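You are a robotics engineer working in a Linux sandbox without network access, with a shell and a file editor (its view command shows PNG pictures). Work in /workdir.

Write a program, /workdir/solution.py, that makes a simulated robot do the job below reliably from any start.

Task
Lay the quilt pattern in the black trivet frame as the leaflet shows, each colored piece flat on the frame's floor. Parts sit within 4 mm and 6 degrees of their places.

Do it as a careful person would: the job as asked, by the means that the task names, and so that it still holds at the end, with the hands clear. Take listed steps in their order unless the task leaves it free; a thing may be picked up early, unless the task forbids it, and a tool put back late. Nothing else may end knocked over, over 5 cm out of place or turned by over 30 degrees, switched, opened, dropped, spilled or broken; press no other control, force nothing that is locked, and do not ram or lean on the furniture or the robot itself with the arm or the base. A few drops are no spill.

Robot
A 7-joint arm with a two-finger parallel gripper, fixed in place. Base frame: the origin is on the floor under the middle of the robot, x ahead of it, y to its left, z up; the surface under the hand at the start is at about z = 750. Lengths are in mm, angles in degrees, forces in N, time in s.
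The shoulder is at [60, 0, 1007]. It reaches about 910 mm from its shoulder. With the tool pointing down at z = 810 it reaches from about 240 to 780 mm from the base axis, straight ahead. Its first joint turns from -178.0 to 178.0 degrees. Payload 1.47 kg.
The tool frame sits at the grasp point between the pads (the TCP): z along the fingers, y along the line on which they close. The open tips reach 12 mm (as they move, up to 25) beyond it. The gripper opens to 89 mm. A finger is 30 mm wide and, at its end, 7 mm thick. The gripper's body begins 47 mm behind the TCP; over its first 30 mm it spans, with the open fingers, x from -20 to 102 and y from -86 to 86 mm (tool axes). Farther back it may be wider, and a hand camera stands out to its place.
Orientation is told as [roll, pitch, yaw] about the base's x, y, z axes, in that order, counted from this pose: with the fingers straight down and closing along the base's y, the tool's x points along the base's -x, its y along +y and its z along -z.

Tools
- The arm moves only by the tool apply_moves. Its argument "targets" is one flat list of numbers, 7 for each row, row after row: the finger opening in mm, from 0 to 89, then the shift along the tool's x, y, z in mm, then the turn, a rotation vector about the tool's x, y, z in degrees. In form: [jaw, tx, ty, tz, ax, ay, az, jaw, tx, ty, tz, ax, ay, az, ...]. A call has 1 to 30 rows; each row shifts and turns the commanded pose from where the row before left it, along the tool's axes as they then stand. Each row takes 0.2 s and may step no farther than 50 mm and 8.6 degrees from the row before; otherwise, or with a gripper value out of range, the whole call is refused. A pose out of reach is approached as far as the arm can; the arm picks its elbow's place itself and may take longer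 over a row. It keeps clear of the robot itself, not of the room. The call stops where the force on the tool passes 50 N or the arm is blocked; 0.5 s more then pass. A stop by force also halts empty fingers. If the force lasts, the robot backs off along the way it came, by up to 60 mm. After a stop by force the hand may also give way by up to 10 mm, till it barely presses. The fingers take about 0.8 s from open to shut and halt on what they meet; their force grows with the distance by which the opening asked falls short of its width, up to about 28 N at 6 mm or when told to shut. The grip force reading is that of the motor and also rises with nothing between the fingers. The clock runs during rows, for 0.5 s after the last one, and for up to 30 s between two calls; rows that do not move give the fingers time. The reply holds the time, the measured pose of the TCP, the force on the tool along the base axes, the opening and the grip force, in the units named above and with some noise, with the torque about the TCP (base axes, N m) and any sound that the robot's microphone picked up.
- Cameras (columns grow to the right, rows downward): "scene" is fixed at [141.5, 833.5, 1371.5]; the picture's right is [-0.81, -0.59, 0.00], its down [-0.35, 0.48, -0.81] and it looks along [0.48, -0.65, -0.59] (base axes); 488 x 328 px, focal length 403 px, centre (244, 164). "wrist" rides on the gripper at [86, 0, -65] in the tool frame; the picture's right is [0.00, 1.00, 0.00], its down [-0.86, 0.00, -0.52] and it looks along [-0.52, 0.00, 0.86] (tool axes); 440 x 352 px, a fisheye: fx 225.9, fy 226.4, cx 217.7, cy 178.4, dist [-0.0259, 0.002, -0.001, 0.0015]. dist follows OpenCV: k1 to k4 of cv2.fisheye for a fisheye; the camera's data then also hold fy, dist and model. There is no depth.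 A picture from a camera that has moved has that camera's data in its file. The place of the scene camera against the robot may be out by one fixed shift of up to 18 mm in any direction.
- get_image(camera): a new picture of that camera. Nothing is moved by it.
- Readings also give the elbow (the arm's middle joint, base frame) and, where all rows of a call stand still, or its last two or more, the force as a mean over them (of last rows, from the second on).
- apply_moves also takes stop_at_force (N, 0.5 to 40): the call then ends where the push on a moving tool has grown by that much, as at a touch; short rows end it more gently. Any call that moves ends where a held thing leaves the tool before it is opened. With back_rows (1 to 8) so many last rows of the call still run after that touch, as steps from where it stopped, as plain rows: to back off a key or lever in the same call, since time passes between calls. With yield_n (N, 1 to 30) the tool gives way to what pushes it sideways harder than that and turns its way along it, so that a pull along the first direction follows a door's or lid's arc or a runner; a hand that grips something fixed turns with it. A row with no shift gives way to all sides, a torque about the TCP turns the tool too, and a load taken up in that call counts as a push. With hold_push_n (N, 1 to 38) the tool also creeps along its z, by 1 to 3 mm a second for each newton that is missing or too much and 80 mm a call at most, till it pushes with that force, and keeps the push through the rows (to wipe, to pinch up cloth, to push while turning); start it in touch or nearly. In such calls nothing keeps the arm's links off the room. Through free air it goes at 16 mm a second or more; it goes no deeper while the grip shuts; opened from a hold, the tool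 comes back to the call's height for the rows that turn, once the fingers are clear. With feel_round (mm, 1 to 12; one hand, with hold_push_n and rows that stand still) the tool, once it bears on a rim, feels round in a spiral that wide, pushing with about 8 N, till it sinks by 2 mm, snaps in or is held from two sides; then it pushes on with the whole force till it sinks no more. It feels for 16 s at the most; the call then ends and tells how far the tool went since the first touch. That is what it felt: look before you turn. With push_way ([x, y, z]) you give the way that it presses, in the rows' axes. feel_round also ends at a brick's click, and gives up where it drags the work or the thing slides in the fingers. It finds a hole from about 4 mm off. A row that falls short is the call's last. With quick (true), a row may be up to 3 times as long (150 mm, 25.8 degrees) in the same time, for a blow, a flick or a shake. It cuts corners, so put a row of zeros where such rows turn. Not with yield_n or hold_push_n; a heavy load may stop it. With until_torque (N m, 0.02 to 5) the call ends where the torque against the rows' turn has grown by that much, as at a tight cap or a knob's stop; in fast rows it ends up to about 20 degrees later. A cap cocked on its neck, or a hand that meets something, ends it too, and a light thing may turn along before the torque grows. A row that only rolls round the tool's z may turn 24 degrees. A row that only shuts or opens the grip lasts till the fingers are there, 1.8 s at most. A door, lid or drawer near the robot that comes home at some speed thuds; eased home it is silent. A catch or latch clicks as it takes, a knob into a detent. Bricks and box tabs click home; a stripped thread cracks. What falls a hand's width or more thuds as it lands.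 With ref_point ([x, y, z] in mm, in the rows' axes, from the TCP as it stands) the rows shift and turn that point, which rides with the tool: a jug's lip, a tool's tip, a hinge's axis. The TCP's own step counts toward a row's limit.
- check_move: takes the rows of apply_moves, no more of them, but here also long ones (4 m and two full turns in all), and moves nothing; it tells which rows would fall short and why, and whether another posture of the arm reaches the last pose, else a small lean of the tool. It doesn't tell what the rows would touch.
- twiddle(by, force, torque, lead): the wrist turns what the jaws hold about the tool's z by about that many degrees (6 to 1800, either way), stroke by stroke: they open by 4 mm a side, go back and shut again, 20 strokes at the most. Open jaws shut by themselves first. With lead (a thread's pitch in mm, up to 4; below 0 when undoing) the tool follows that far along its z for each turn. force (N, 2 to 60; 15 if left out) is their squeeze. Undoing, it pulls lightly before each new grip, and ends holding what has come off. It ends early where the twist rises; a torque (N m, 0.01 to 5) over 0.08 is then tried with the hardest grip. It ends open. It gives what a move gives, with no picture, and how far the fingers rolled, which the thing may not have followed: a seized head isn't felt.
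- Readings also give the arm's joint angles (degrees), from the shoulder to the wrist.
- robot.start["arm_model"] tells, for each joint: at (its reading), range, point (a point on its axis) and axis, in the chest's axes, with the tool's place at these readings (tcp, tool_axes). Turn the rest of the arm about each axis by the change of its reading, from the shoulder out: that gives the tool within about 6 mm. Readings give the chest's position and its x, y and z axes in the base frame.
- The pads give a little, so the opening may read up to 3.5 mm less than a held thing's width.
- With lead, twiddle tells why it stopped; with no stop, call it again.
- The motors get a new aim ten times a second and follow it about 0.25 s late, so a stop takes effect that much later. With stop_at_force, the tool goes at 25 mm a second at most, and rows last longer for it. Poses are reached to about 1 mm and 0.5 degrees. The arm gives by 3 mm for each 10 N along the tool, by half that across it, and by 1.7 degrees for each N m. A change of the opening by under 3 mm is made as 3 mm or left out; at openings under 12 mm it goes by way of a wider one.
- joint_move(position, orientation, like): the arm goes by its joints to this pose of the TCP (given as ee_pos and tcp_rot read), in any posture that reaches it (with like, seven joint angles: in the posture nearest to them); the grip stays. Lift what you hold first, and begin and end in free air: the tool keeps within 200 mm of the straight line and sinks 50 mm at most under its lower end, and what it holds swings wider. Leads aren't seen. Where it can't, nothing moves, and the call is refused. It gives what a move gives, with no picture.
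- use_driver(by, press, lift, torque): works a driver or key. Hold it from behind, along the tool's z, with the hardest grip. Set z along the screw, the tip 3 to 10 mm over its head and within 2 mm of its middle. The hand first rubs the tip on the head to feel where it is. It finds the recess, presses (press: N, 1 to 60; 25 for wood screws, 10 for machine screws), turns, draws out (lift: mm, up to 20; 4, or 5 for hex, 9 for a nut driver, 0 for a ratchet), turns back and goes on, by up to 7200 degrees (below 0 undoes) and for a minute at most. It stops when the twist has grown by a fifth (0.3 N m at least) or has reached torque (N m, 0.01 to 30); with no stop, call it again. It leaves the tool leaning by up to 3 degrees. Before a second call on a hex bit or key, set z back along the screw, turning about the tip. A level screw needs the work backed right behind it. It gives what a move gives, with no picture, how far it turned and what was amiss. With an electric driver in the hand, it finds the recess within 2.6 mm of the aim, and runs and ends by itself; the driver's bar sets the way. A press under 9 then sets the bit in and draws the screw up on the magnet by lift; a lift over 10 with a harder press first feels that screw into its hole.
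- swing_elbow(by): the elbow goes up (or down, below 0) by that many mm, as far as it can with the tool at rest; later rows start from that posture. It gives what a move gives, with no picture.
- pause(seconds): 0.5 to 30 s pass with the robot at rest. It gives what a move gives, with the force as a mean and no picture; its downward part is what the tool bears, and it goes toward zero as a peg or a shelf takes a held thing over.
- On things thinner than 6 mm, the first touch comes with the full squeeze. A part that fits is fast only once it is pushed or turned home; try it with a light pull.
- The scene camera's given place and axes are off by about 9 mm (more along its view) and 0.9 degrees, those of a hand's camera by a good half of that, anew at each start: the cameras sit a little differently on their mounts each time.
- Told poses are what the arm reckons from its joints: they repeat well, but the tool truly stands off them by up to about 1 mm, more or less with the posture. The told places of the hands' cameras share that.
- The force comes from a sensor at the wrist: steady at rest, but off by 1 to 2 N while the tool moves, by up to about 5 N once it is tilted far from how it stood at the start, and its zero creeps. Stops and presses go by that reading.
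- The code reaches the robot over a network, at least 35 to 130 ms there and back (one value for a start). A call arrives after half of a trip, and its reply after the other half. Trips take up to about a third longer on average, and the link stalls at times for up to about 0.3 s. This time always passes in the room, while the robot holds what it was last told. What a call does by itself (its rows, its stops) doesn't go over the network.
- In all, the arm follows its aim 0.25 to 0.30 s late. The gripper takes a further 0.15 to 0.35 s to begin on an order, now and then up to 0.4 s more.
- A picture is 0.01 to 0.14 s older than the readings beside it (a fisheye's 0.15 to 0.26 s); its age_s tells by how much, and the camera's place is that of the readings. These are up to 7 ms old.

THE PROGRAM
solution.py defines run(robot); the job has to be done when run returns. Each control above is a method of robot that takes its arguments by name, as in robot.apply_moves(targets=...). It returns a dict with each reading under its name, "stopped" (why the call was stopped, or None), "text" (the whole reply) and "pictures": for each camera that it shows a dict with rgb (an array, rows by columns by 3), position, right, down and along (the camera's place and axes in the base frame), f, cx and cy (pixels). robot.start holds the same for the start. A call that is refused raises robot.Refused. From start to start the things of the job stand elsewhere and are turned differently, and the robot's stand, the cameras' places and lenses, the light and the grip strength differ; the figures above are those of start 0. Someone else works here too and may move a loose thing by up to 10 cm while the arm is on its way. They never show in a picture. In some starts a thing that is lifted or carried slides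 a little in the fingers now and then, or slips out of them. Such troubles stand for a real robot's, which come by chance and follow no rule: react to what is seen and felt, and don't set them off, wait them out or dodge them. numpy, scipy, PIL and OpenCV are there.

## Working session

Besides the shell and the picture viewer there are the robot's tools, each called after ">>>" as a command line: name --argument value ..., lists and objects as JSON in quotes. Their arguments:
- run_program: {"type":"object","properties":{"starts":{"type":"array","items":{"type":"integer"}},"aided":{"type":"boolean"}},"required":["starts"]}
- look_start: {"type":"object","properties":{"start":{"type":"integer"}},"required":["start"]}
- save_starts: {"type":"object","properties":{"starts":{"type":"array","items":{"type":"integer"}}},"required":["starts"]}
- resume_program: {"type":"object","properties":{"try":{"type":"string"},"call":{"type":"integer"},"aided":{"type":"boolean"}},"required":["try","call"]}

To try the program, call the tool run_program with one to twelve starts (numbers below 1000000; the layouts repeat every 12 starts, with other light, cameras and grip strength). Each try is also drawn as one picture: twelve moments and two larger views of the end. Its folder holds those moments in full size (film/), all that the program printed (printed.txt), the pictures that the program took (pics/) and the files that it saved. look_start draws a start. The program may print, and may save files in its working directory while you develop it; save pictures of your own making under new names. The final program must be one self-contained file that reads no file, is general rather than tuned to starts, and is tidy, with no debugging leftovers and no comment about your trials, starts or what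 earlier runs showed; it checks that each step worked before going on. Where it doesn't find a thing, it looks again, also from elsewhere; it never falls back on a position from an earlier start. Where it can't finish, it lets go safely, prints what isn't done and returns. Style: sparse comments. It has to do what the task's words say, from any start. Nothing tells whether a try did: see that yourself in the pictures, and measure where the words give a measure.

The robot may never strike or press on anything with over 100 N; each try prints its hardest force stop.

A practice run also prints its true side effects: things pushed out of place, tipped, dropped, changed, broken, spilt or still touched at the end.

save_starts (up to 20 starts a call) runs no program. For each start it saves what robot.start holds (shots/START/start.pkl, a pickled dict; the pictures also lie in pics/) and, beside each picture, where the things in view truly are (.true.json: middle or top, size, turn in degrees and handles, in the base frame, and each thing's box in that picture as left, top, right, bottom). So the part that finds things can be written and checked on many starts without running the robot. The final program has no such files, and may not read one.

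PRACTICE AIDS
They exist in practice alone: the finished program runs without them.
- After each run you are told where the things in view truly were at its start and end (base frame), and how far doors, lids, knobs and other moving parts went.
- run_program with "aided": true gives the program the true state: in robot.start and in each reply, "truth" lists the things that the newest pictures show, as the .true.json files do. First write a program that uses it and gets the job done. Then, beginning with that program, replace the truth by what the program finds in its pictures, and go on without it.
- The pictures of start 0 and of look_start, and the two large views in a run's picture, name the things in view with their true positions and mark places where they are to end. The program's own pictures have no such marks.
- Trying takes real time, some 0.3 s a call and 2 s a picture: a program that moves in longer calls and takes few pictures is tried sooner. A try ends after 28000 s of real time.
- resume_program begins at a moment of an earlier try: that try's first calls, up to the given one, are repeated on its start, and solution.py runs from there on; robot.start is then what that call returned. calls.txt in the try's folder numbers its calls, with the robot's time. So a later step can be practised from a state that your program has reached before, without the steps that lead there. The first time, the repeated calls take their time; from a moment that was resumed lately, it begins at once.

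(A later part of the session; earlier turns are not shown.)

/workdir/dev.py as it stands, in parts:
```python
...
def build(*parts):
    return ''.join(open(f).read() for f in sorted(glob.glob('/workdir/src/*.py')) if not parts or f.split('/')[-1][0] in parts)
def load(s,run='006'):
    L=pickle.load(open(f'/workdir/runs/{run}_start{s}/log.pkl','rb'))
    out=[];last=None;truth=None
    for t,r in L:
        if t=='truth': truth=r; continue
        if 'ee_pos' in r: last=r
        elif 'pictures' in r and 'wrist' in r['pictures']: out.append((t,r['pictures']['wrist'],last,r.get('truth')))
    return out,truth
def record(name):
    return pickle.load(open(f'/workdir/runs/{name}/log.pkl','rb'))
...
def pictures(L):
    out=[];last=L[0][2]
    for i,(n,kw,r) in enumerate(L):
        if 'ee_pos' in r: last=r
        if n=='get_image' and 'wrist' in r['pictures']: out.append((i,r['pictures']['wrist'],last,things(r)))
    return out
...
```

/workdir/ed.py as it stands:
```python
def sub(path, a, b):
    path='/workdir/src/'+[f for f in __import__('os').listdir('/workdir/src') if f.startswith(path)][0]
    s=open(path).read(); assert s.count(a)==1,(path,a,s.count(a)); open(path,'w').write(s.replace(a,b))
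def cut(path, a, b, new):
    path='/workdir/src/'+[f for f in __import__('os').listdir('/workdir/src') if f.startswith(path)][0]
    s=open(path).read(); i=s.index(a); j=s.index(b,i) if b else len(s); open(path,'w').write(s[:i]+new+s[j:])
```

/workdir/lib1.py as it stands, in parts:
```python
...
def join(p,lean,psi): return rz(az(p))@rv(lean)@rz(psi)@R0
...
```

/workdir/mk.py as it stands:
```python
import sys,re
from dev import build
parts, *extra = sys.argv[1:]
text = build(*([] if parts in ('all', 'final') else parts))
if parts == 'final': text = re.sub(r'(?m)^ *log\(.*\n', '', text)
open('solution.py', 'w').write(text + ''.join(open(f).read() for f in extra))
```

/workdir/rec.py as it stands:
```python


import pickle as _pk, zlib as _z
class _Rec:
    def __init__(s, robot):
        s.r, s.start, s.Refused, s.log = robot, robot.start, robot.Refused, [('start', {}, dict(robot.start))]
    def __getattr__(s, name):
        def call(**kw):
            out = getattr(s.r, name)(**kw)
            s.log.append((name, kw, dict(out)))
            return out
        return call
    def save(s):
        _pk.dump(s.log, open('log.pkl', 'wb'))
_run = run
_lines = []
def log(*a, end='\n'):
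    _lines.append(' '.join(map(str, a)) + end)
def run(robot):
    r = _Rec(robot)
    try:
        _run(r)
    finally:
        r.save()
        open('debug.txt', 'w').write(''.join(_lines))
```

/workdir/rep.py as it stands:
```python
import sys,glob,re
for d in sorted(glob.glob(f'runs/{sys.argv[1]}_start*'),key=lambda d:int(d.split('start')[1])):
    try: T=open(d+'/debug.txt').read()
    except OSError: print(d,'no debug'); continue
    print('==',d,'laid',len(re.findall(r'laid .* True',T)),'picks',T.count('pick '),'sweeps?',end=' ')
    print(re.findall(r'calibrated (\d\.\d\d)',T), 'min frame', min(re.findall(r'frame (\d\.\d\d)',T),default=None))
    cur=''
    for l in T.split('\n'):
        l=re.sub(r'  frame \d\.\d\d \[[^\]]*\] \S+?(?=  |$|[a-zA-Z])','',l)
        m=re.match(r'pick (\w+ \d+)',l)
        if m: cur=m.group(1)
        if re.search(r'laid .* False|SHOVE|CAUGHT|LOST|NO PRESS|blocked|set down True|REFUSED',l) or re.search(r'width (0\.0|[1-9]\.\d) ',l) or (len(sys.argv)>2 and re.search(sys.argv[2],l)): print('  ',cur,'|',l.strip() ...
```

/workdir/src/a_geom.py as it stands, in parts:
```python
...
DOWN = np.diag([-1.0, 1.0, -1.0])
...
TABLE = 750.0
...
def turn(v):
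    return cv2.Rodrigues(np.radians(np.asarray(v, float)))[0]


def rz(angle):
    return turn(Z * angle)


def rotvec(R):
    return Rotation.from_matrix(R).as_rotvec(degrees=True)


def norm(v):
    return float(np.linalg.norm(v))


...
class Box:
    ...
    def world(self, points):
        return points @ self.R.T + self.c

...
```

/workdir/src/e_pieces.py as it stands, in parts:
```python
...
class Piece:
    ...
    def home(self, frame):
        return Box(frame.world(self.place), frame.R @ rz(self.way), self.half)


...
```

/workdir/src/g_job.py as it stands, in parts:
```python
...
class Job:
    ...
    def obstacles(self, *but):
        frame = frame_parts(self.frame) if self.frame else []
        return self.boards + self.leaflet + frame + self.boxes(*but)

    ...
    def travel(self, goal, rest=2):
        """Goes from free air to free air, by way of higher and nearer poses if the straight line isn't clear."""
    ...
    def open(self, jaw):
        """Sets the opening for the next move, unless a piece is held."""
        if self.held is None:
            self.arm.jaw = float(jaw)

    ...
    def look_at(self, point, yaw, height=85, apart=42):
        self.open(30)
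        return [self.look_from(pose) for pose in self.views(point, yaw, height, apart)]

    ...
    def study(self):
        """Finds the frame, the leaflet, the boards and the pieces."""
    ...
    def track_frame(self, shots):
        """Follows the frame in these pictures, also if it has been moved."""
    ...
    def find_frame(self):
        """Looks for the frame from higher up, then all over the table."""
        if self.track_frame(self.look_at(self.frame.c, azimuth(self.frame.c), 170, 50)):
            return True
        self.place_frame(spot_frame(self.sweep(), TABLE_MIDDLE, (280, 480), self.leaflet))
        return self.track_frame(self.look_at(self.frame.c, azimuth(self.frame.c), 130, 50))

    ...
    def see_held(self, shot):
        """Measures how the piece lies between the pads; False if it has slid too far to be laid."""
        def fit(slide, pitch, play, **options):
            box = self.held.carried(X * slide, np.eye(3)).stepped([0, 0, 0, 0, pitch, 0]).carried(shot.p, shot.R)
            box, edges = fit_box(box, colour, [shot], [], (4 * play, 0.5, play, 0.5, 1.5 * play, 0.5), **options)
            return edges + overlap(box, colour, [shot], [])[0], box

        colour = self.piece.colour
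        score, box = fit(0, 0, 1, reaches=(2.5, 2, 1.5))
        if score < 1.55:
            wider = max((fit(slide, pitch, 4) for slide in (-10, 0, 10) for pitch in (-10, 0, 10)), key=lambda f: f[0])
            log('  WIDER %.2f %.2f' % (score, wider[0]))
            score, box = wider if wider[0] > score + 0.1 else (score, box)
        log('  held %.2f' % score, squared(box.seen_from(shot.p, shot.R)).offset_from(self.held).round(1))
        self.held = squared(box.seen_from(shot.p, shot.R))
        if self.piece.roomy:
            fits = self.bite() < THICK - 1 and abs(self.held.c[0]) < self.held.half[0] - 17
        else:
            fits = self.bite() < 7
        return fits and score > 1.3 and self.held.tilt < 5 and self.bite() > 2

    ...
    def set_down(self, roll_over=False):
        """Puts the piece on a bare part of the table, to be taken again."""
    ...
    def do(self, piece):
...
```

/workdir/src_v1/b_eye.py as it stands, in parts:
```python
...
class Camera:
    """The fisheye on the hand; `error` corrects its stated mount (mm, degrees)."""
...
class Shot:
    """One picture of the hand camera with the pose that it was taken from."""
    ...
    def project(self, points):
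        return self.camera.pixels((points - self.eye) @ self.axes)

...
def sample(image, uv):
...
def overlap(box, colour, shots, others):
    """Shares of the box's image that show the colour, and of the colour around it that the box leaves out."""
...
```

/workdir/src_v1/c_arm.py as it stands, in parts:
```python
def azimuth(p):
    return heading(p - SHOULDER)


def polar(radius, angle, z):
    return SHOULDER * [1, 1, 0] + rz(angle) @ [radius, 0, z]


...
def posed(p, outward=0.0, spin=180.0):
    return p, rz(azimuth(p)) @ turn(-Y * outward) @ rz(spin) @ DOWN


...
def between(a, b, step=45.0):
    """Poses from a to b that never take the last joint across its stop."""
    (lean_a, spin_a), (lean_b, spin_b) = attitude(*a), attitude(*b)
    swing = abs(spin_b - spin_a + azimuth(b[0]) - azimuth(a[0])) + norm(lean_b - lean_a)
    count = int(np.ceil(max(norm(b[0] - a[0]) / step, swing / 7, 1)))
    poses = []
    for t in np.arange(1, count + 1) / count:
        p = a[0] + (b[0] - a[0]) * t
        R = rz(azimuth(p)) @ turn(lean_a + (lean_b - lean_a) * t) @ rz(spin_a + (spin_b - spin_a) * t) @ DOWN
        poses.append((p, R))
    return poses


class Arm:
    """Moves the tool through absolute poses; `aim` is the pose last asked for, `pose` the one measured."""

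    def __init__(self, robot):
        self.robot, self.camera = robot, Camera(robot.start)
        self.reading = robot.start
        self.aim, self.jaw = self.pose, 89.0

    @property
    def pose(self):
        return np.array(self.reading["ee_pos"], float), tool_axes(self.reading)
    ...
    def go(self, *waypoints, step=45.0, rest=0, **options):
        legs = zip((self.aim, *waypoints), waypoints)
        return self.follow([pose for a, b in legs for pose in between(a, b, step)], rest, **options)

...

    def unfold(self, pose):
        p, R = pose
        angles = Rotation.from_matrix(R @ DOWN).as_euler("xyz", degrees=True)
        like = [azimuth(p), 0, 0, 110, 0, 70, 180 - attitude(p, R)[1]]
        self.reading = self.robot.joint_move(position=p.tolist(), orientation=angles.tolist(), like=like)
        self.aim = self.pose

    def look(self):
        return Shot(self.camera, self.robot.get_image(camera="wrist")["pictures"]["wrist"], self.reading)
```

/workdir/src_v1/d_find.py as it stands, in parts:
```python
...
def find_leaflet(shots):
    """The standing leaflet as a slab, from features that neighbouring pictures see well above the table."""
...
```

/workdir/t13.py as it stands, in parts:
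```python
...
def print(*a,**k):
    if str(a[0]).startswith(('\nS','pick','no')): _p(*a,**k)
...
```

```bash
cd /workdir; python3 rep.py 016
```

```text
== runs/016_start0 laid 17 picks 23 sweeps? ['0.86'] min frame 0.71
    | SHOVE purple 152 mm piece
   yellow 40 | width 0.0 err [ 0.   0.3 -0. ] [-0.5, -1.1, -0.2] held [ 0.2 -0.  27.1]
== runs/016_start1 laid 17 picks 20 sweeps? ['0.86'] min frame 0.75
   yellow 40 | set down True [355. -57. 780.] [ 0.8  0.4 -1. ] [-0.2, 0.9, 0.7] [13.8, 12.3, 1.6, 145.2, -47.1, 62.3, 68.1]
```

View /workdir/runs/016_start1/film.png

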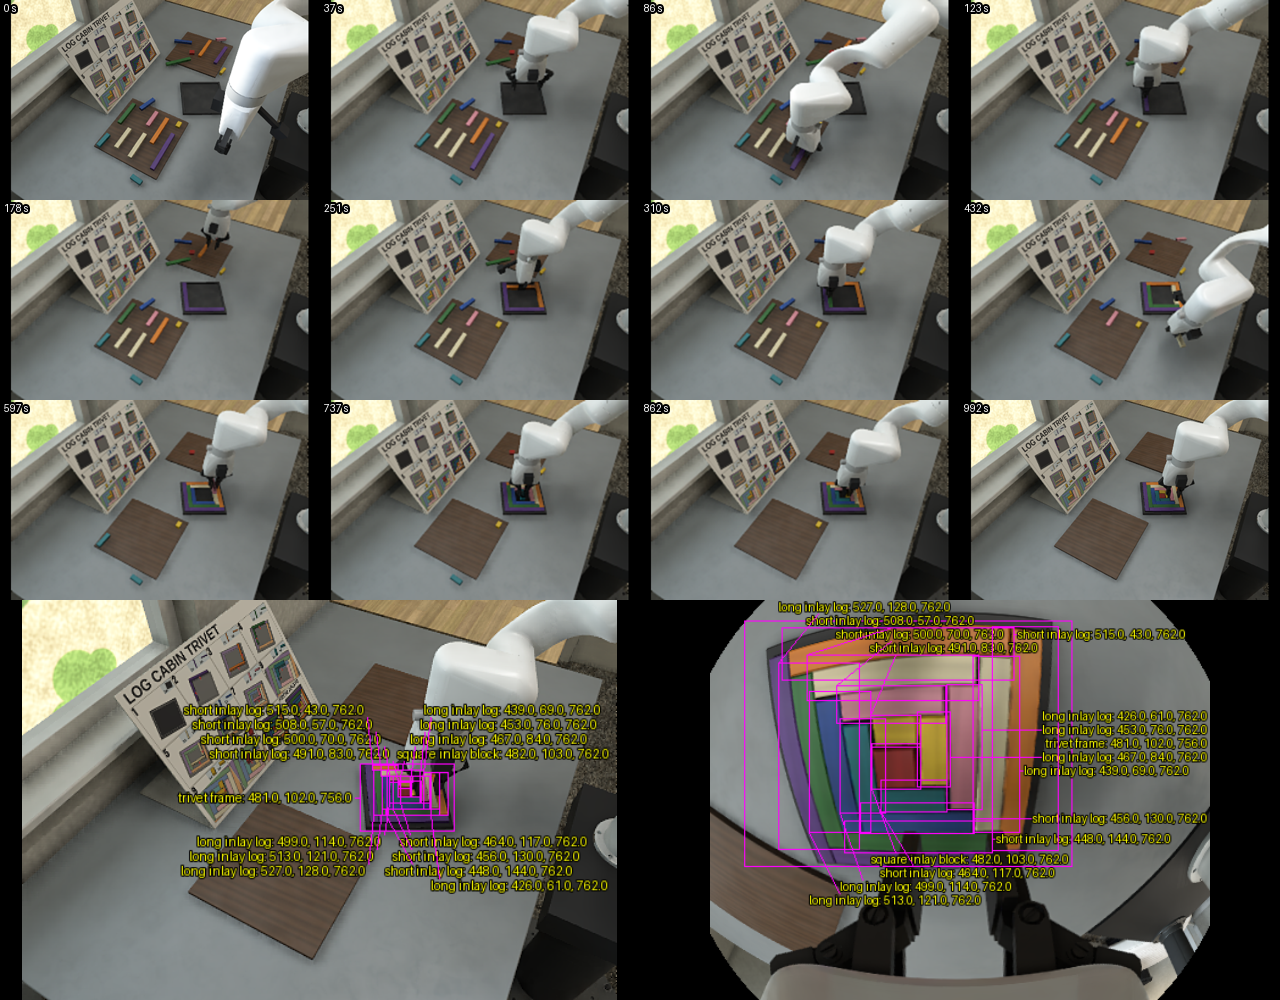

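```bash
cd /workdir; cp -r src src_v2; awk '/pick yellow 40/{f=1} f' runs/016_start0/debug.txt | cut -c1-170 | head -75; ls runs/016_start0 runs/016_start0/film | head -40; du -sh runs; df -h /workdir | tail -1
```

```text
pick yellow 40 mm piece true True True lean [ 0. -0.  0.] 99 jaw 30 fill 1.00 0.01
  width 0.0 err [ 0.   0.3 -0. ] [-0.5, -1.1, -0.2] held [ 0.2 -0.  27.1]
  posture [40.6, 30.5, -53.5, 114.4, 31.6, 51.0, 59.6]
   see yellow 40 mm piece 1.05 None [0.25, 0.44, 0.49, -0.79]
  frame 0.85 [0.2 0.4] -0.03   see yellow 40 mm piece 1.69 (array([ 554.2, -171.6,  764.4]), 87, 0) [0.82, 1.69]
   see yellow 24 mm piece 1.69 (array([525.4, 256.5, 764.4]), 85, 0) [1.69, 0.57, 1.67]
   see yellow 40 mm piece 1.83 (array([ 554.1, -171.8,  764.3]), 89, 0) [1.83, 1.83]
pick yellow 40 mm piece true True True lean [ 0. -0.  0.] 288 jaw 23 fill 1.00 0.00
  width 15.6 err [-0.6 -0.2  0.1] [-0.6, -1.2, 0.1] held [ 0.2  0.  27.2]
  held 1.79 [ 0.1 -0.2 -0.   0.   0.6 -0. ]
  frame 0.81 [ 0.2 -0.2] -0.1  held 1.85 [-0.1  0.  -0.1  0.   0.2  0. ]
  frame 0.74 [ 0.1 -0.2] 0.05      [ 1.2 -2.5  9.4  1. ] True [ 1.3 -3.4  9.2] [-0.1  0.1 -0.3]
      [ 2.  -2.5  9.4  1. ] True [ 1.7 -2.9  9.2] [ 0.6  0.5 -0.2]
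      [ 2.8 -2.5  9.4  1. ] True [ 2.2 -2.9  9.3] [ 2.4 -0.1  0.4]
      [ 2.3 -2.5  8.7  0. ] True [ 1.9 -2.6  8.7] [ 2.2 -0.3  0.3]
      [ 1.8 -2.5  2.3  0. ] False [ 1.8 -2.8  4.7] [0.7 0.3 0.4]
  press [ 0.7  0.7 -0.1] [-2.3, -1.2, 5.2] way [-7.4  0.  -0. ] -> [ 1.7  0.1 -0.3] [1.2, -1.3, 3.8]
  frame 0.82 [ 0.  -0.1] 0.09  laid yellow 40 mm piece True score 1.67 along -1.4 across -0.5 twist -0.1 open -0.5 top -0.3 t 936.3
   see yellow 24 mm piece 1.67 (array([525.6, 256.1, 764.3]), 84, 0) [1.67, 1.67]
pick yellow 24 mm piece true True True lean [-0. -0.  0.] 235 jaw 30 fill 1.00 0.00
  width 15.6 err [ 0.3  0.1 -0.2] [-0.6, -1.0, 0.6] held [-0.2 -0.  26.9]
  held 1.58 [-0.3 -0.  -0.3 -0.  -0.7 -0. ]
  frame 0.73 [-0.4  0.2] -0.73  WIDER 1.50 1.78
  held 1.78 [ 2.6  0.   2.2 -0.  -5.3 -0. ]
  frame 0.74 [0.6 0.1] 0.6  set down False [370.  83. 781.] [0.1 0.3 2.9] [-0.6, -0.7, 0.6] [-6.5, -2.7, 21.9, 154.2, 1.8, 34.3, -0.9]
   see yellow 24 mm piece 1.71 (array([366.4,  83.1, 756.4]), 13, 0) [1.71, 1.7]
pick yellow 24 mm piece true True True lean [-0.  0.  0.] 178 jaw 30 fill 1.00 0.00
  width 15.6 err [ 0.3  0.3 -0.4] [-0.3, -0.6, 0.1] held [-0.2  0.  26.7]
  held 1.64 [-0.5 -0.  -0.2 -0.  -0.6 -0. ]
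  frame 0.77 [-1.   0.2] 0.01  held 1.66 [ 0.1 -0.  -0.  -0.  -0.4 -0. ]
  frame 0.73 [ 1.2 -0.5] -0.01      [ 1.2 -2.5  9.4  1. ] True [ 0.9 -3.5  8.9] [ 1.5 -0.4  0.1]
      [ 2.  -2.5  9.4  1. ] True [ 0.9 -3.4  9.2] [ 1.6 -0.2 -0.3]
      [ 2.8 -2.5  9.4  1. ] True [ 1.2 -3.4  9.1] [ 3.1 -0.1  0.5]
      [ 2.2 -2.5  8.7  0. ] True [ 1.3 -3.2  8.7] [ 2.5  0.6 -0.4]
      [ 1.7 -2.5  2.6  0. ] False [ 0.9 -2.9  5.2] [1.5 0.1 0.2]
  press [ 0.5  0.4 -0.3] [-1.0, -1.1, 4.7] way [-0.  -7.7 -0. ] -> [ 0.5  2.3 -0.3] [0.0, 1.5, 3.9]
  frame 0.75 [-1.  -0.1] -0.01  laid yellow 24 mm piece True score 1.72 along -0.1 across -0.7 twist 0.8 open -0.5 top -0.3 t 1010.3
   see red 24 mm piece 1.74 (array([ 682.4, -289.8,  762.6]), 162, 31) [1.74, 1.73]
pick red 24 mm piece true False False lean [29. -1.  0.] 181 jaw 31 fill 1.00 0.01
  width 23.6 err [ 0.4  0.9 -0.1] [0.1, -0.4, 0.1] held [-11.8   0.   24.1]
  set down False [ 357. -119.  783.] [ 0.5 -0.6 -0.1] [-0.1, -1.5, 0.6] [-19.4, -3.9, 2.8, 157.4, -29.5, 30.7, 120.5]
   see red 24 mm piece 1.75 (array([ 359.3, -115. ,  756.3]), 69, 0) [1.75, 1.75]
pick red 24 mm piece true True True lean [ 0. -0.  0.] 90 jaw 38 fill 1.00 0.00
  width 23.6 err [-1.  -0.   0.2] [-0.1, -0.9, 0.5] held [-0.4 -0.  27.3]
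  held 1.60 [-1.1 -0.  -0.3 -0.  -0.4 -0. ]
  frame 0.77 [0.2 0.1] -0.05  held 1.89 [ 0.3 -0.   0.  -0.   0.8 -0. ]
  frame 0.76 [0.6 0.4] 0.09      [ 1.2 -2.5  9.4  1. ] True [ 2.2 -2.2  9. ] [-0.1  0.1 -0. ]
      [ 2.  -2.5  9.4  1. ] True [ 2.1 -2.4  8.9] [-0.3  0.3 -0.1]
      [ 2.8 -2.5  9.4  1. ] True [ 2.7 -2.2  9.2] [ 1.3 -0.2  0.2]
      [ 3.6 -2.5  9.4  1. ] True [ 3.1 -2.3  9.5] [ 2.7 -0.1  0.3]
      [3.1 1.2 9.4 1. ] True [3.1 0.4 9.2] [1.5 0.6 0.9]
      [3.1 2.  9.4 1. ] True [3.2 1.7 9.5] [2.3 0.6 0.5]
      [3.1 2.8 9.4 1. ] True [3.4 2.1 9.7] [2.7 0.9 0.7]
      [3.1 3.6 9.4 1. ] True [3.2 2.4 9.5] [1.8 2.  1.4]
      [3.1 4.4 9.4 1. ] True [3.4 2.8 9.9] [2.8 2.5 1. ]
      [3.1 3.9 8.7 0. ] True [3.  2.6 9.8] [1.9 2.6 1.8]
      [2.6 3.4 2.  0. ] True [2.5 2.2 4.3] [1.8 1.8 3.8]
  press [-0.2  0.  -0.3] [-1.4, -1.2, 4.5] way [ 2.5 -0.   0. ] -> [-0.8  0.3 -0.2] [-1.6, -1.4, 4.4]
  frame 0.78 [-0.4 -0.6] 0.06  laid red 24 mm piece True score 1.69 along 0.5 across 0.0 twist 0.8 open 0.2 top -0.1 t 1093.4
runs/016_start0:
calls.txt
debug.txt
film
film.png
log.pkl
pics
printed.txt
solution.py

runs/016_start0/film:
00_0s.png
01_36s.png
02_91s.png
03_128s.png
04_179s.png
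05_252s.png
06_387s.png
07_529s.png
08_688s.png
09_805s.png
10_946s.png
11_1094s.png
924M	runs
/dev/vda        252G  2.6G   79G   4% /
```

```bash
cd /workdir && python3 - <<'E'
import json,glob
for s in range(24):
    T=json.load(open(f'shots/{s}/pics/000_scene.true.json'))
    print(s,[(t['centre'],t['yaw']) for t in T['things'] if 'frame' in t['name']],[k for k in T if k not in('things','time_s')], sorted({t['name'] for t in T['things']}) if s==0 else '', end=' | ' if s%2==0 else '\n')
from dev import *
exec(build())
L=record('016_start1');P=pictures(L);cam=Camera(L[0][2]);cam.error=np.array([-2.02,2.19,-3.62,0.27,0.2,0.42])
sh=[Shot(cam,*p[1:3]) for p in P[:10]]
lf=find_leaflet(sh)[0]
u,v=np.meshgrid(np.arange(-220,220,.5),np.arange(150,-190,-.5))
pts=lf.world(np.dstack([u,v,u*0+18.5]))
best=sh[2]
im=np.concatenate([sample(best.rgb,best.project(pts[k:k+20])) for k in range(0,len(pts),20)])
im=np.clip(im[...,::-1]*1.2,0,255).astype('uint8')
if (lf.R[:,0][1]>0): im=im[:,::-1]
e=cv2.resize(P[-1][1]['rgb'][...,::-1],None,fx=1.93,fy=1.93)[:680,150:700]
f=np.zeros((680,550,3),'uint8');f[:e.shape[0],:e.shape[1]]=e
cv2.imwrite('v/a.png',np.hstack([im,f]))
E
ls v pics | head -30
```

```text
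0 [([571.0, 110.0, 756.0], -90.0)] [] ['long inlay log', 'short inlay log', 'square inlay block', 'trivet frame'] | 1 [([481.0, 102.0, 756.0], -150.0)] [] 
2 [([582.0, 50.0, 756.0], 75.0)] []  | 3 [([552.0, 106.0, 756.0], -92.0)] [] 
4 [([622.0, 114.0, 756.0], -83.0)] []  | 5 [([487.0, 68.0, 756.0], 71.0)] [] 
6 [([512.0, 107.0, 756.0], -16.0)] []  | 7 [([607.0, 124.0, 756.0], -179.0)] [] 
8 [([634.0, 70.0, 756.0], 158.0)] []  | 9 [([622.0, 83.0, 756.0], -170.0)] [] 
10 [([578.0, 91.0, 756.0], -108.0)] []  | 11 [([508.0, 98.0, 756.0], 75.0)] [] 
12 [([571.0, 110.0, 756.0], -90.0)] []  | 13 [([481.0, 102.0, 756.0], -150.0)] [] 
14 [([582.0, 50.0, 756.0], 75.0)] []  | 15 [([552.0, 106.0, 756.0], -92.0)] [] 
16 [([622.0, 114.0, 756.0], -83.0)] []  | 17 [([487.0, 68.0, 756.0], 71.0)] [] 
18 [([512.0, 107.0, 756.0], -16.0)] []  | 19 [([607.0, 124.0, 756.0], -179.0)] [] 
20 [([634.0, 70.0, 756.0], 158.0)] []  | 21 [([622.0, 83.0, 756.0], -170.0)] [] 
22 [([578.0, 91.0, 756.0], -108.0)] []  | 23 [([508.0, 98.0, 756.0], 75.0)] [] 
pics:

v:
a.png
hi_015_start0.pkl
s0.png
sc.png
w0.png
wr.png
```

View /workdir/v/a.png

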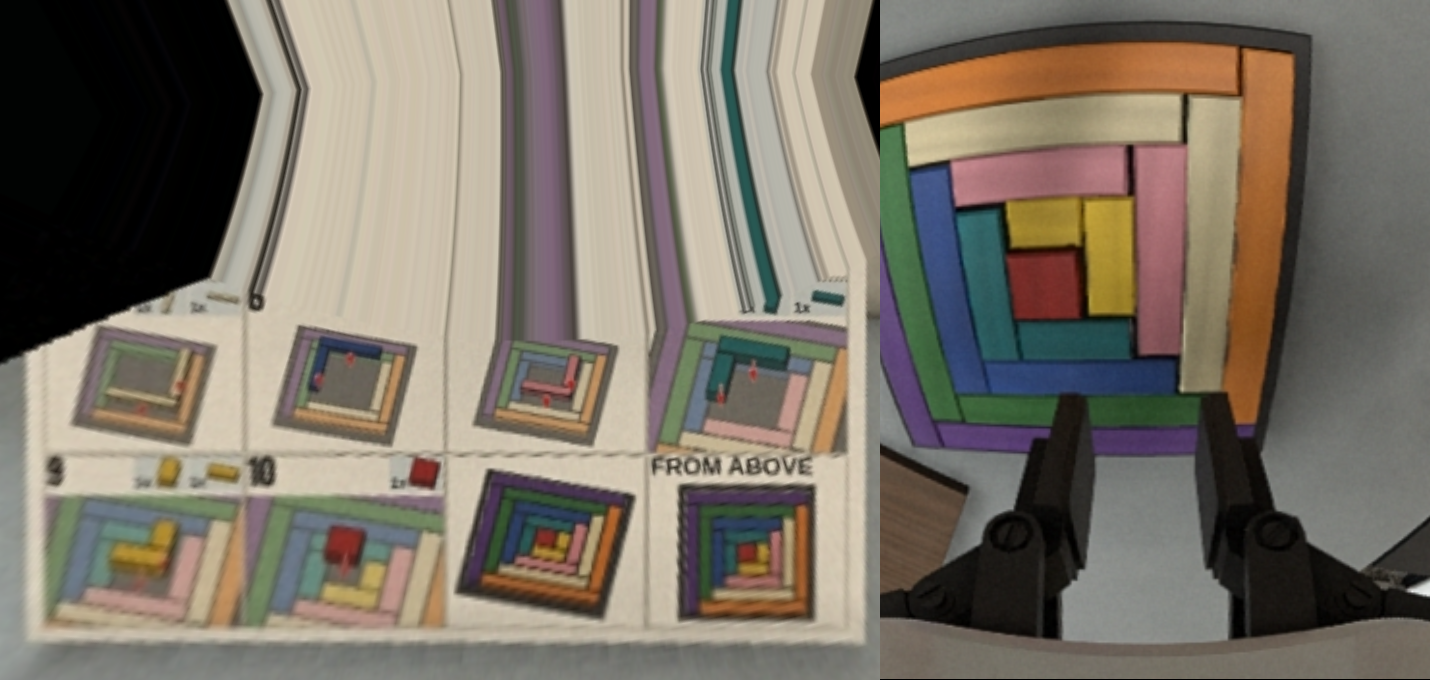

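```bash
cd /workdir
python3 - <<'E'
from ed import *
cut('c','    count = int(np.ceil(max(norm(b[0]','\n\nclass Arm','''
    def pose(t):
        p = a[0] + (b[0] - a[0]) * t
        return p, rz(azimuth(p)) @ turn(lean_a + (lean_b - lean_a) * t) @ rz(spin_a + (spin_b - spin_a) * t) @ DOWN

    for count in itertools.count(int(np.ceil(max(norm(b[0] - a[0]) / step, swing / 7, 1)))):
        poses = [pose(k / count) for k in range(1, count + 1)]
        if all(norm(rotvec(R.T @ Q)) < 8.4 for (_, R), (_, Q) in zip([a] + poses, poses)):
            return poses
''')
sub('c','''        self.reading = self.robot.joint_move(position=p.tolist(), orientation=angles.tolist(), like=like)
        self.aim = self.pose
''','''        try:
            self.reading = self.robot.joint_move(position=p.tolist(), orientation=angles.tolist(), like=like)
            self.aim = self.pose
        except self.robot.Refused:
            self.go(pose)
''')
sub('c','''    def unfold(self, pose):
''','''    def unfold(self, pose):
        """Goes to a pose by the joints, with the elbow up."""
''')
sub('g','        if score < 1.55:','        if score < 1.5:')
sub('g','wider[0] > score + 0.1','wider[0] > score + 0.3')
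cut('g','\n\ndef run(robot):',None,'''
    def check_quilt(self):
        shots = self.look_at(self.frame.c, azimuth(self.frame.c), 140, 45)
        if self.track_frame(shots) or self.find_frame():
            for piece in self.pieces:
                filled = overlap(piece.home(self.frame), piece.colour, shots, self.obstacles(piece))[0]
                log('  check', piece, '%.2f' % filled)
                piece.laid = piece.laid and filled > 0.6

    def withdraw(self):
        if self.held:
            self.set_down()
        self.open(60)
        self.travel(posed(polar(400, azimuth(self.arm.aim[0]), TABLE + 230)))


def run(robot):
    job = Job(robot)
    try:
        if job.study() and all(job.do(piece) for piece in job.pieces):
            job.check_quilt()
    except robot.Refused as refusal:
        print("A move was refused:", refusal)
    job.withdraw()
    missing = [str(piece) for piece in job.pieces if not piece.laid]
    print("Not laid: " + ", ".join(missing) if missing else "The quilt is laid.")
''')
E
python3 mk.py all rec.py; python3 -c "import solution"
```

```text
(no output)
```

>>> run_program --starts '[2,3,4,5,6]'

```text
start 2: the program ran to its end; ended at 1095 s after 940 calls; force stops 0; side effects: none; picture: runs/017_start2/film.png
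truly, at the start (base frame, mm): trivet frame middle [582.0, 50.0, 756.0], turned 75.0 degrees; square inlay block middle [690.0, -321.0, 764.0], turned 45.0 degrees; short inlay log middle [530.0, 187.0, 758.0], turned 159.0 degrees; long inlay log middle [731.0, -145.0, 764.0], turned -132.0 degrees; short inlay log middle [806.0, 332.0, 756.0], turned 113.0 degrees; long inlay log middle [786.0, 424.0, 762.0], turned 162.0 degrees; short inlay log middle [754.0, -313.0, 764.0], turned -73.0 degrees; long inlay log middle [534.0, 239.0, 764.0], turned -174.0 degrees; short inlay log middle [700.0, 269.0, 764.0], turned -90.0 degrees; long inlay log middle [747.0, -227.0, 764.0], turned 44.0 degrees; short inlay log middle [630.0, 427.0, 764.0], turned -49.0 degrees; long inlay log middle [526.0, 467.0, 756.0], turned -177.0 degrees; short inlay log middle [650.0, 231.0, 764.0], turned -73.0 degrees; long inlay log middle [684.0, -173.0, 764.0], turned -92.0 degrees; short inlay log middle [602.0, 293.0, 764.0], turned -90.0 degrees; long inlay log middle [639.0, -269.0, 764.0], turned -101.0 degrees
truly, at the end (base frame, mm): trivet frame middle [582.0, 50.0, 756.0], turned 75.0 degrees; square inlay block middle [583.0, 49.0, 762.0], turned -15.0 degrees; short inlay log middle [577.0, 30.0, 762.0], turned 165.0 degrees; long inlay log middle [559.0, 47.0, 762.0], turned -105.0 degrees; short inlay log middle [580.0, 72.0, 762.0], turned -15.0 degrees; long inlay log middle [602.0, 46.0, 762.0], turned -105.0 degrees; short inlay log middle [572.0, 15.0, 762.0], turned -15.0 degrees; long inlay log middle [544.0, 52.0, 762.0], turned -105.0 degrees; short inlay log middle [584.0, 88.0, 762.0], turned 165.0 degrees; long inlay log middle [618.0, 42.0, 762.0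], turned 75.0 degrees; short inlay log middle [568.0, 0.0, 762.0], turned -15.0 degrees; long inlay log middle [529.0, 56.0, 762.0], turned -105.0 degrees; short inlay log middle [588.0, 103.0, 762.0], turned 165.0 degrees; long inlay log middle [633.0, 37.0, 762.0], turned 75.0 degrees; short inlay log middle [565.0, -16.0, 762.0], turned 165.0 degrees; long inlay log middle [514.0, 60.0, 762.0], turned 75.0 degrees
The quilt is laid.

start 3: the program ran to its end; ended at 1050 s after 902 calls; force stops 0; side effects: none; picture: runs/017_start3/film.png
truly, at the start (base frame, mm): trivet frame middle [552.0, 106.0, 756.0], turned -92.0 degrees; square inlay block middle [572.0, -155.0, 764.0], turned 176.0 degrees; short inlay log middle [478.0, 283.0, 764.0], turned 67.0 degrees; long inlay log middle [579.0, -48.0, 764.0], turned 130.0 degrees; short inlay log middle [728.0, 516.0, 761.0], turned 23.0 degrees; long inlay log middle [512.0, 474.0, 764.0], turned 108.0 degrees; short inlay log middle [514.0, -262.0, 764.0], turned 27.0 degrees; long inlay log middle [601.0, 311.0, 764.0], turned -90.0 degrees; short inlay log middle [650.0, 319.0, 764.0], turned -90.0 degrees; long inlay log middle [690.0, -175.0, 764.0], turned -16.0 degrees; short inlay log middle [599.0, 462.0, 764.0], turned -1.0 degrees; long inlay log middle [554.0, 541.0, 761.0], turned -92.0 degrees; short inlay log middle [699.0, 335.0, 764.0], turned -90.0 degrees; long inlay log middle [637.0, -67.0, 764.0], turned -84.0 degrees; short inlay log middle [562.0, 271.0, 764.0], turned 86.0 degrees; long inlay log middle [682.0, -296.0, 761.0], turned 170.0 degrees
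truly, at the end (base frame, mm): trivet frame middle [552.0, 106.0, 756.0], turned -92.0 degrees; square inlay block middle [553.0, 106.0, 762.0], turned 179.0 degrees; short inlay log middle [550.0, 85.0, 762.0], turned -2.0 degrees; long inlay log middle [530.0, 97.0, 762.0], turned -92.0 degrees; short inlay log middle [546.0, 127.0, 762.0], turned -2.0 degrees; long inlay log middle [573.0, 106.0, 762.0], turned 88.0 degrees; short inlay log middle [550.0, 69.0, 762.0], turned -2.0 degrees; long inlay log middle [515.0, 99.0, 762.0], turned -92.0 degrees; short inlay log middle [545.0, 143.0, 762.0], turned 178.0 degrees; long inlay log middle [589.0, 105.0, 762.0], turned 88.0 degrees; short inlay log middle [550.0, 53.0, 762.0], turned -2.0 degrees; long inlay log middle [499.0, 100.0, 762.0], turned 88.0 degrees; short inlay log middle [547.0, 159.0, 762.0], turned 178.0 degrees; long inlay log middle [604.0, 104.0, 762.0], turned 88.0 degrees; short inlay log middle [549.0, 37.0, 762.0], turned -2.0 degrees; long inlay log middle [483.0, 100.0, 762.0], turned -92.0 degrees
The quilt is laid.

start 4: the program ran to its end; ended at 982 s after 857 calls; force stops 0; side effects: none; picture: runs/017_start4/film.png
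truly, at the start (base frame, mm): trivet frame middle [622.0, 114.0, 756.0], turned -83.0 degrees; square inlay block middle [517.0, -296.0, 764.0], turned -12.0 degrees; short inlay log middle [489.0, 271.0, 764.0], turned -82.0 degrees; long inlay log middle [465.0, -125.0, 762.0], turned 66.0 degrees; short inlay log middle [655.0, 528.0, 761.0], turned -57.0 degrees; long inlay log middle [693.0, 469.0, 763.0], turned 24.0 degrees; short inlay log middle [663.0, -280.0, 764.0], turned -41.0 degrees; long inlay log middle [648.0, 238.0, 758.0], turned -178.0 degrees; short inlay log middle [642.0, 338.0, 764.0], turned -77.0 degrees; long inlay log middle [711.0, -184.0, 764.0], turned -44.0 degrees; short inlay log middle [523.0, 538.0, 756.0], turned 33.0 degrees; long inlay log middle [565.0, 429.0, 764.0], turned -82.0 degrees; short inlay log middle [676.0, 346.0, 764.0], turned -82.0 degrees; long inlay log middle [650.0, -59.0, 764.0], turned 132.0 degrees; short inlay log middle [529.0, 333.0, 764.0], turned -82.0 degrees; long inlay log middle [583.0, -213.0, 764.0], turned -82.0 degrees
truly, at the end (base frame, mm): trivet frame middle [622.0, 114.0, 756.0], turned -83.0 degrees; square inlay block middle [622.0, 114.0, 762.0], turned 7.0 degrees; short inlay log middle [624.0, 93.0, 762.0], turned -173.0 degrees; long inlay log middle [602.0, 102.0, 762.0], turned 97.0 degrees; short inlay log middle [613.0, 134.0, 762.0], turned -173.0 degrees; long inlay log middle [643.0, 118.0, 762.0], turned 97.0 degrees; short inlay log middle [626.0, 77.0, 762.0], turned 7.0 degrees; long inlay log middle [586.0, 102.0, 762.0], turned -83.0 degrees; short inlay log middle [609.0, 149.0, 762.0], turned -173.0 degrees; long inlay log middle [659.0, 119.0, 762.0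], turned 97.0 degrees; short inlay log middle [628.0, 62.0, 762.0], turned 7.0 degrees; long inlay log middle [571.0, 100.0, 762.0], turned -83.0 degrees; short inlay log middle [607.0, 165.0, 762.0], turned -173.0 degrees; long inlay log middle [674.0, 121.0, 762.0], turned -83.0 degrees; short inlay log middle [630.0, 46.0, 762.0], turned -173.0 degrees; long inlay log middle [555.0, 98.0, 762.0], turned 97.0 degrees
The quilt is laid.

start 5: the program ran to its end; ended at 1112 s after 919 calls; force stops 2, the hardest at 55 N; side effects: none; picture: runs/017_start5/film.png
truly, at the start (base frame, mm): trivet frame middle [487.0, 68.0, 756.0], turned 71.0 degrees; square inlay block middle [584.0, -325.0, 764.0], turned 2.0 degrees; short inlay log middle [503.0, 237.0, 764.0], turned -90.0 degrees; long inlay log middle [730.0, -137.0, 764.0], turned -10.0 degrees; short inlay log middle [470.0, 473.0, 758.0], turned -168.0 degrees; long inlay log middle [699.0, 399.0, 764.0], turned -90.0 degrees; short inlay log middle [660.0, -308.0, 764.0], turned -165.0 degrees; long inlay log middle [612.0, 269.0, 764.0], turned 104.0 degrees; short inlay log middle [699.0, 212.0, 764.0], turned 1.0 degrees; long inlay log middle [690.0, -204.0, 764.0], turned -90.0 degrees; short inlay log middle [650.0, 383.0, 764.0], turned -90.0 degrees; long inlay log middle [648.0, 477.0, 759.0], turned -15.0 degrees; short inlay log middle [721.0, 312.0, 764.0], turned 50.0 degrees; long inlay log middle [658.0, -80.0, 764.0], turned -174.0 degrees; short inlay log middle [552.0, 293.0, 764.0], turned -90.0 degrees; long inlay log middle [594.0, -224.0, 764.0], turned -100.0 degrees
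truly, at the end (base frame, mm): trivet frame middle [487.0, 68.0, 756.0], turned 71.0 degrees; square inlay block middle [487.0, 68.0, 762.0], turned -22.0 degrees; short inlay log middle [480.0, 48.0, 762.0], turned 161.0 degrees; long inlay log middle [464.0, 67.0, 762.0], turned 71.0 degrees; short inlay log middle [486.0, 91.0, 762.0], turned -19.0 degrees; long inlay log middle [507.0, 63.0, 762.0], turned -109.0 degrees; short inlay log middle [475.0, 33.0, 762.0], turned 161.0 degrees; long inlay log middle [449.0, 72.0, 762.0], turned 71.0 degrees; short inlay log middle [490.0, 106.0, 762.0], turned -19.0 degrees; long inlay log middle [522.0, 57.0, 762.0], turned 71.0 degrees; short inlay log middle [470.0, 19.0, 762.0], turned 161.0 degrees; long inlay log middle [434.0, 78.0, 762.0], turned 71.0 degrees; short inlay log middle [496.0, 121.0, 762.0], turned -19.0 degrees; long inlay log middle [537.0, 52.0, 762.0], turned -109.0 degrees; short inlay log middle [465.0, 4.0, 762.0], turned 161.0 degrees; long inlay log middle [419.0, 83.0, 762.0], turned 71.0 degrees
The quilt is laid.

start 6: the program ran to its end; ended at 1169 s after 986 calls; force stops 0; side effects: none; picture: runs/017_start6/film.png
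truly, at the start (base frame, mm): trivet frame middle [512.0, 107.0, 756.0], turned -16.0 degrees; square inlay block middle [696.0, -264.0, 764.0], turned -13.0 degrees; short inlay log middle [467.0, 256.0, 759.0], turned -94.0 degrees; long inlay log middle [455.0, -168.0, 758.0], turned 82.0 degrees; short inlay log middle [472.0, 537.0, 756.0], turned 139.0 degrees; long inlay log middle [732.0, 438.0, 763.0], turned 6.0 degrees; short inlay log middle [643.0, -225.0, 764.0], turned 37.0 degrees; long inlay log middle [601.0, 311.0, 764.0], turned -90.0 degrees; short inlay log middle [650.0, 319.0, 764.0], turned -90.0 degrees; long inlay log middle [714.0, -146.0, 764.0], turned -96.0 degrees; short inlay log middle [696.0, 497.0, 764.0], turned -153.0 degrees; long inlay log middle [572.0, 461.0, 764.0], turned 76.0 degrees; short inlay log middle [723.0, 361.0, 764.0], turned -127.0 degrees; long inlay log middle [686.0, -34.0, 764.0], turned -49.0 degrees; short inlay log middle [553.0, 308.0, 764.0], turned -89.0 degrees; long inlay log middle [529.0, -284.0, 764.0], turned -6.0 degrees
truly, at the end (base frame, mm): trivet frame middle [512.0, 107.0, 756.0], turned -16.0 degrees; square inlay block middle [511.0, 108.0, 762.0], turned 74.0 degrees; short inlay log middle [506.0, 87.0, 762.0], turned -16.0 degrees; long inlay log middle [490.0, 106.0, 762.0], turned -106.0 degrees; short inlay log middle [509.0, 130.0, 762.0], turned -16.0 degrees; long inlay log middle [533.0, 102.0, 762.0], turned 74.0 degrees; short inlay log middle [502.0, 72.0, 762.0], turned -16.0 degrees; long inlay log middle [475.0, 110.0, 762.0], turned -106.0 degrees; short inlay log middle [516.0, 144.0, 762.0], turned 164.0 degrees; long inlay log middle [548.0, 98.0, 762.0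], turned 74.0 degrees; short inlay log middle [497.0, 57.0, 762.0], turned 164.0 degrees; long inlay log middle [459.0, 114.0, 762.0], turned 74.0 degrees; short inlay log middle [519.0, 160.0, 762.0], turned 164.0 degrees; long inlay log middle [563.0, 93.0, 762.0], turned 74.0 degrees; short inlay log middle [493.0, 41.0, 762.0], turned 164.0 degrees; long inlay log middle [444.0, 118.0, 762.0], turned 74.0 degrees
The quilt is laid.
```

```bash
cd /workdir; python3 rep.py 017
```

```text
== runs/017_start2 laid 17 picks 22 sweeps? ['0.90'] min frame 0.65
   purple 152 | laid purple 152 mm piece False score 1.82 along 0.4 across 1.1 twist 0.8 open 2.1 top -0.2 t 126.7
   green 104 | laid green 104 mm piece False score 1.62 along -0.0 across 1.2 twist -1.3 open 2.4 top -0.1 t 367.0
   blue 88 | set down True [ 386. -125.  784.] [ 0.4 -0.4  0.1] [0.4, -0.1, -0.2] [-14.3, -0.9, -6.8, 154.1, -0.1, 26.4, -0.3]
   yellow 24 | set down True [389. 149. 779.] [ 0.5  1.1 -0.7] [-0.1, 0.2, 0.3] [52.8, 19.0, -5.8, 135.1, -47.0, 61.8, 62.7]
== runs/017_start3 laid 17 picks 23 sweeps? ['0.86'] min frame 0.72
   purple 152 | set down True [369. 222. 779.] [ 0.7  1.5 -0.8] [0.2, 1.6, 2.2] [-8.9, 22.4, 23.6, 132.8, 41.7, 57.3, -56.7]
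   purple 136 | laid purple 136 mm piece False score 1.78 along 1.6 across 0.8 twist -0.8 open 1.8 top -0.4 t 196.6
   cream 104 | width 0.0 err [0.6 1.7 3.5] [0.3, -0.4, 0.6] held [36.6 -0.  30.8]
   cream 104 | width 0.0 err [-0.3  1.4  2.5] [-0.1, 0.2, 3.8] held [16.7 -0.  29.8]
   teal 56 | SHOVE teal 40 mm piece
   teal 40 | set down True [342. 255. 779.] [ 0.7 -0.3 -1. ] [-1.1, -3.3, 1.0] [62.8, 21.1, 1.1, 131.6, -49.5, 63.6, 62.7]
== runs/017_start4 laid 17 picks 20 sweeps? ['0.87'] min frame 0.73
   green 104 | laid green 104 mm piece False score 1.64 along -0.0 across 0.8 twist -0.9 open 1.6 top 0.1 t 357.3
   green 104 | laid green 104 mm piece False score 1.65 along -0.0 across 2.8 twist -0.4 open 3.2 top 0.3 t 377.4
   pink 72 | set down True [428.  97. 779.] [-0.   0.6 -0.6] [0.1, -0.6, 0.1] [-22.6, 21.3, 16.2, 132.7, 44.3, 59.0, -58.7]
== runs/017_start5 laid 17 picks 24 sweeps? ['0.86'] min frame 0.76
   orange 136 | laid orange 136 mm piece False score 1.70 along -0.1 across 2.9 twist -2.2 open 5.5 top -0.4 t 225.4
   green 104 | SHOVE cream 104 mm piece
   teal 40 | width 0.0 err [0.1 0.  2. ] [0.5, 0.4, -0.3] held [-0.1 -0.  30.6]
   teal 40 | width 0.0 err [-0.   0.5  2.1] [1.0, 0.4, 1.7] held [-6.1  0.  30.1]
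   teal 40 | set down True [361. 271. 784.] [0.4 0.3 0.3] [0.5, 0.2, -0.4] [49.3, 8.0, -7.1, 142.3, 1.6, 29.7, -1.5]
   yellow 40 | LOST at [ 735. -137.  801.] 915.9
== runs/017_start6 laid 17 picks 27 sweeps? ['0.88'] min frame 0.73
   purple 136 | laid purple 136 mm piece False score 1.74 along -0.6 across 2.1 twist -2.0 open 4.5 top -0.2 t 172.1
   green 104 | laid green 104 mm piece False score 1.70 along 0.0 across 2.3 twist -2.5 open 4.6 top -0.0 t 386.4
   yellow 40 | set down True [358. -41. 779.] [ 1.1  0.2 -0.6] [0.7, -0.8, 0.2] [29.5, 12.1, -11.4, 145.7, -44.7, 60.1, 66.1]
   yellow 24 | set down True [342. 254. 784.] [-0.3  0.6  0.1] [1.2, 0.2, -1.0] [73.0, 4.4, -30.3, 148.0, 4.8, 27.8, -3.3]
```

```bash
cd /workdir && cat > t16.py <<'E'
from dev import *
import sys
L=record(sys.argv[1])
for i,(n,kw,r) in enumerate(L):
    st=r.get('stopped')
    if st and 'changed by as much' not in st:
        p=[x for x in L[:i] if 'ee_pos' in x[2]][-1][2]
        print(i,r['clock'],st[:150]);print('   from',p['ee_pos'],p['tcp_rot'],p['gripper_width'],p['joint angles'],'\n   to',r['ee_pos'],r['tcp_rot'],r['gripper_width'],r['contact_force'],r['moment'],r['joint angles'],r['elbow'],{k:v for k,v in kw.items() if k!='targets'});print(np.reshape(kw['targets'],(-1,7))[:3],len(kw['targets'])//7)
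E
python3 t16.py 017_start5; grep -n -B1 -A6 -E 'pick teal 40|SHOVE' runs/017_start5/debug.txt | grep -v '\] True\|\] False' | cut -c1-160 | head -50
```

```text
669 810.9 stopped in row 1: the force on the tool passed its limit at 55 N (the readings are from after the stop); the commanded pose is now the measured one
   from [469.6, 472.3, 787.0] [0.0, 0.1, -167.6] 26.8 [64.8, 43.9, -20.4, 86.9, 17.8, 52.4, 26.4] 
   to [469.6, 472.7, 788.6] [0.0, 0.0, -167.6] 0.0 [0.5, 0.4, -0.3] [-0.06, 0.1, 0.02] [64.8, 43.8, -20.4, 86.7, 17.7, 52.6, 26.4] [178.1, 208.1, 1184.2] {}
[[0. 0. 0. 0. 0. 0. 0.]] 1
681 823.0 stopped in row 1: the force on the tool passed its limit at 50 N (the readings are from after the stop); the commanded pose is now the measured one
   from [480.5, 469.4, 784.2] [0.0, 0.1, -175.5] 22.8 [64.1, 45.3, -21.1, 85.1, 18.6, 53.0, 33.0] 
   to [480.9, 469.6, 786.5] [0.0, 0.1, -175.6] 0.0 [1.0, 0.4, 1.7] [0.0, 0.08, 0.01] [64.2, 45.1, -21.2, 85.1, 18.6, 53.2, 33.1] [183.0, 210.1, 1179.0] {}
[[0. 0. 0. 0. 0. 0. 0.]] 1
758 914.8 stopped in row 1: the held thing left the tool; the commanded pose is now the measured one
   from [734.0, -136.8, 797.5] [-0.3, 14.9, 170.6] 14.4 [2.7, 45.7, -18.2, 86.1, 22.2, 36.4, -15.6] 
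   to [734.6, -136.8, 801.3] [-0.3, 15.0, 170.6] 0.0 [0.2, 0.6, -0.4] [-0.07, 0.05, -0.01] [2.8, 45.4, -18.3, 86.1, 22.1, 36.7, -15.5] [303.8, -5.1, 1176.9] {}
[[  0.     3.65  -0.06 -13.46   0.     0.     0.  ]
 [  0.     3.65  -0.06 -13.46   0.     0.     0.  ]] 2
92-   see cream 104 mm piece 1.88 (array([647.3, 477. , 758.7]), 165, 36) [1.88, 0.72, 1.88]
93:SHOVE cream 104 mm piece
94-  press [0.3 0.5 1.1] [-0.3, -0.7, 3.2] way [-39.   22.5   0. ] -> [-0.5 -0.9 -1.2] [0.0, 0.3, -0.2]
95-   see cream 104 mm piece 1.73 (array([643.4, 477.7, 756.4]), 166, 5) [1.73, 0.87, 1.72]
96-pick cream 104 mm piece true False False lean [-26. -13.   0.] 127 jaw 23 fill 1.00 0.01
97-  width 16.0 err [-0.2 -0.6 -0.2] [-0.2, 0.3, -0.1] held [ 3.6 -0.  34.3]
98-  set down False [338. 269. 785.] [-1.  -0.8  0.5] [-0.4, 0.2, -0.5] [83.9, 2.9, -36.2, 152.5, -72.0, 21.2, 118.7]
99-   see cream 104 mm piece 1.80 (array([357.2, 266.9, 756.3]), 177, 0) [1.8, 1.8]
--
188-   see teal 40 mm piece 1.67 (array([469.5, 472.7, 758. ]), 12, 90) [1.67, 1.67]
189:pick teal 40 mm piece true False True lean [-0.  0.  0.] 143 jaw 27 fill 1.00 0.00
190-  width 0.0 err [0.1 0.  2. ] [0.5, 0.4, -0.3] held [-0.1 -0.  30.6]
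191-   see teal 40 mm piece 1.79 (array([474.9, 468.6, 756.3]), -176, 0) [1.79, 0.81]
192:pick teal 40 mm piece true False True lean [ 0.  0. -0.] 136 jaw 23 fill 1.00 0.00
193-  width 0.0 err [-0.   0.5  2.1] [1.0, 0.4, 1.7] held [-6.1  0.  30.1]
194-   see teal 40 mm piece 1.76 (array([475.2, 470. , 756.4]), -179, 0) [1.76, 1.76]
195:pick teal 40 mm piece true False True lean [ 0.  0. -0.] 312 jaw 30 fill 1.00 0.00
196-  width 15.6 err [ 0.7 -0.3 -0.4] [0.4, 0.5, 0.0] held [-5.3  0.  27.7]
197-  set down True [361. 271. 784.] [0.4 0.3 0.3] [0.5, 0.2, -0.4] [49.3, 8.0, -7.1, 142.3, 1.6, 29.7, -1.5]
198-   see teal 40 mm piece 1.83 (array([358.4, 268.1, 756.4]), 42, 0) [1.83, 1.82]
199:pick teal 40 mm piece true True True lean [ 0.  0. -0.] 180 jaw 30 fill 1.00 0.00
200-  width 15.6 err [-0.5 -0.1  0.4] [0.5, 0.0, 0.0] held [ 0.4  0.  23. ]
201-  held 1.79 [-0.8  0.  -0.2 -0.   0.7  0. ]
202-  frame 0.79 [0.4 0.4] 0.03  held 1.82 [-0.1 -0.  -0.1 -0.   0.1 -0. ]
```

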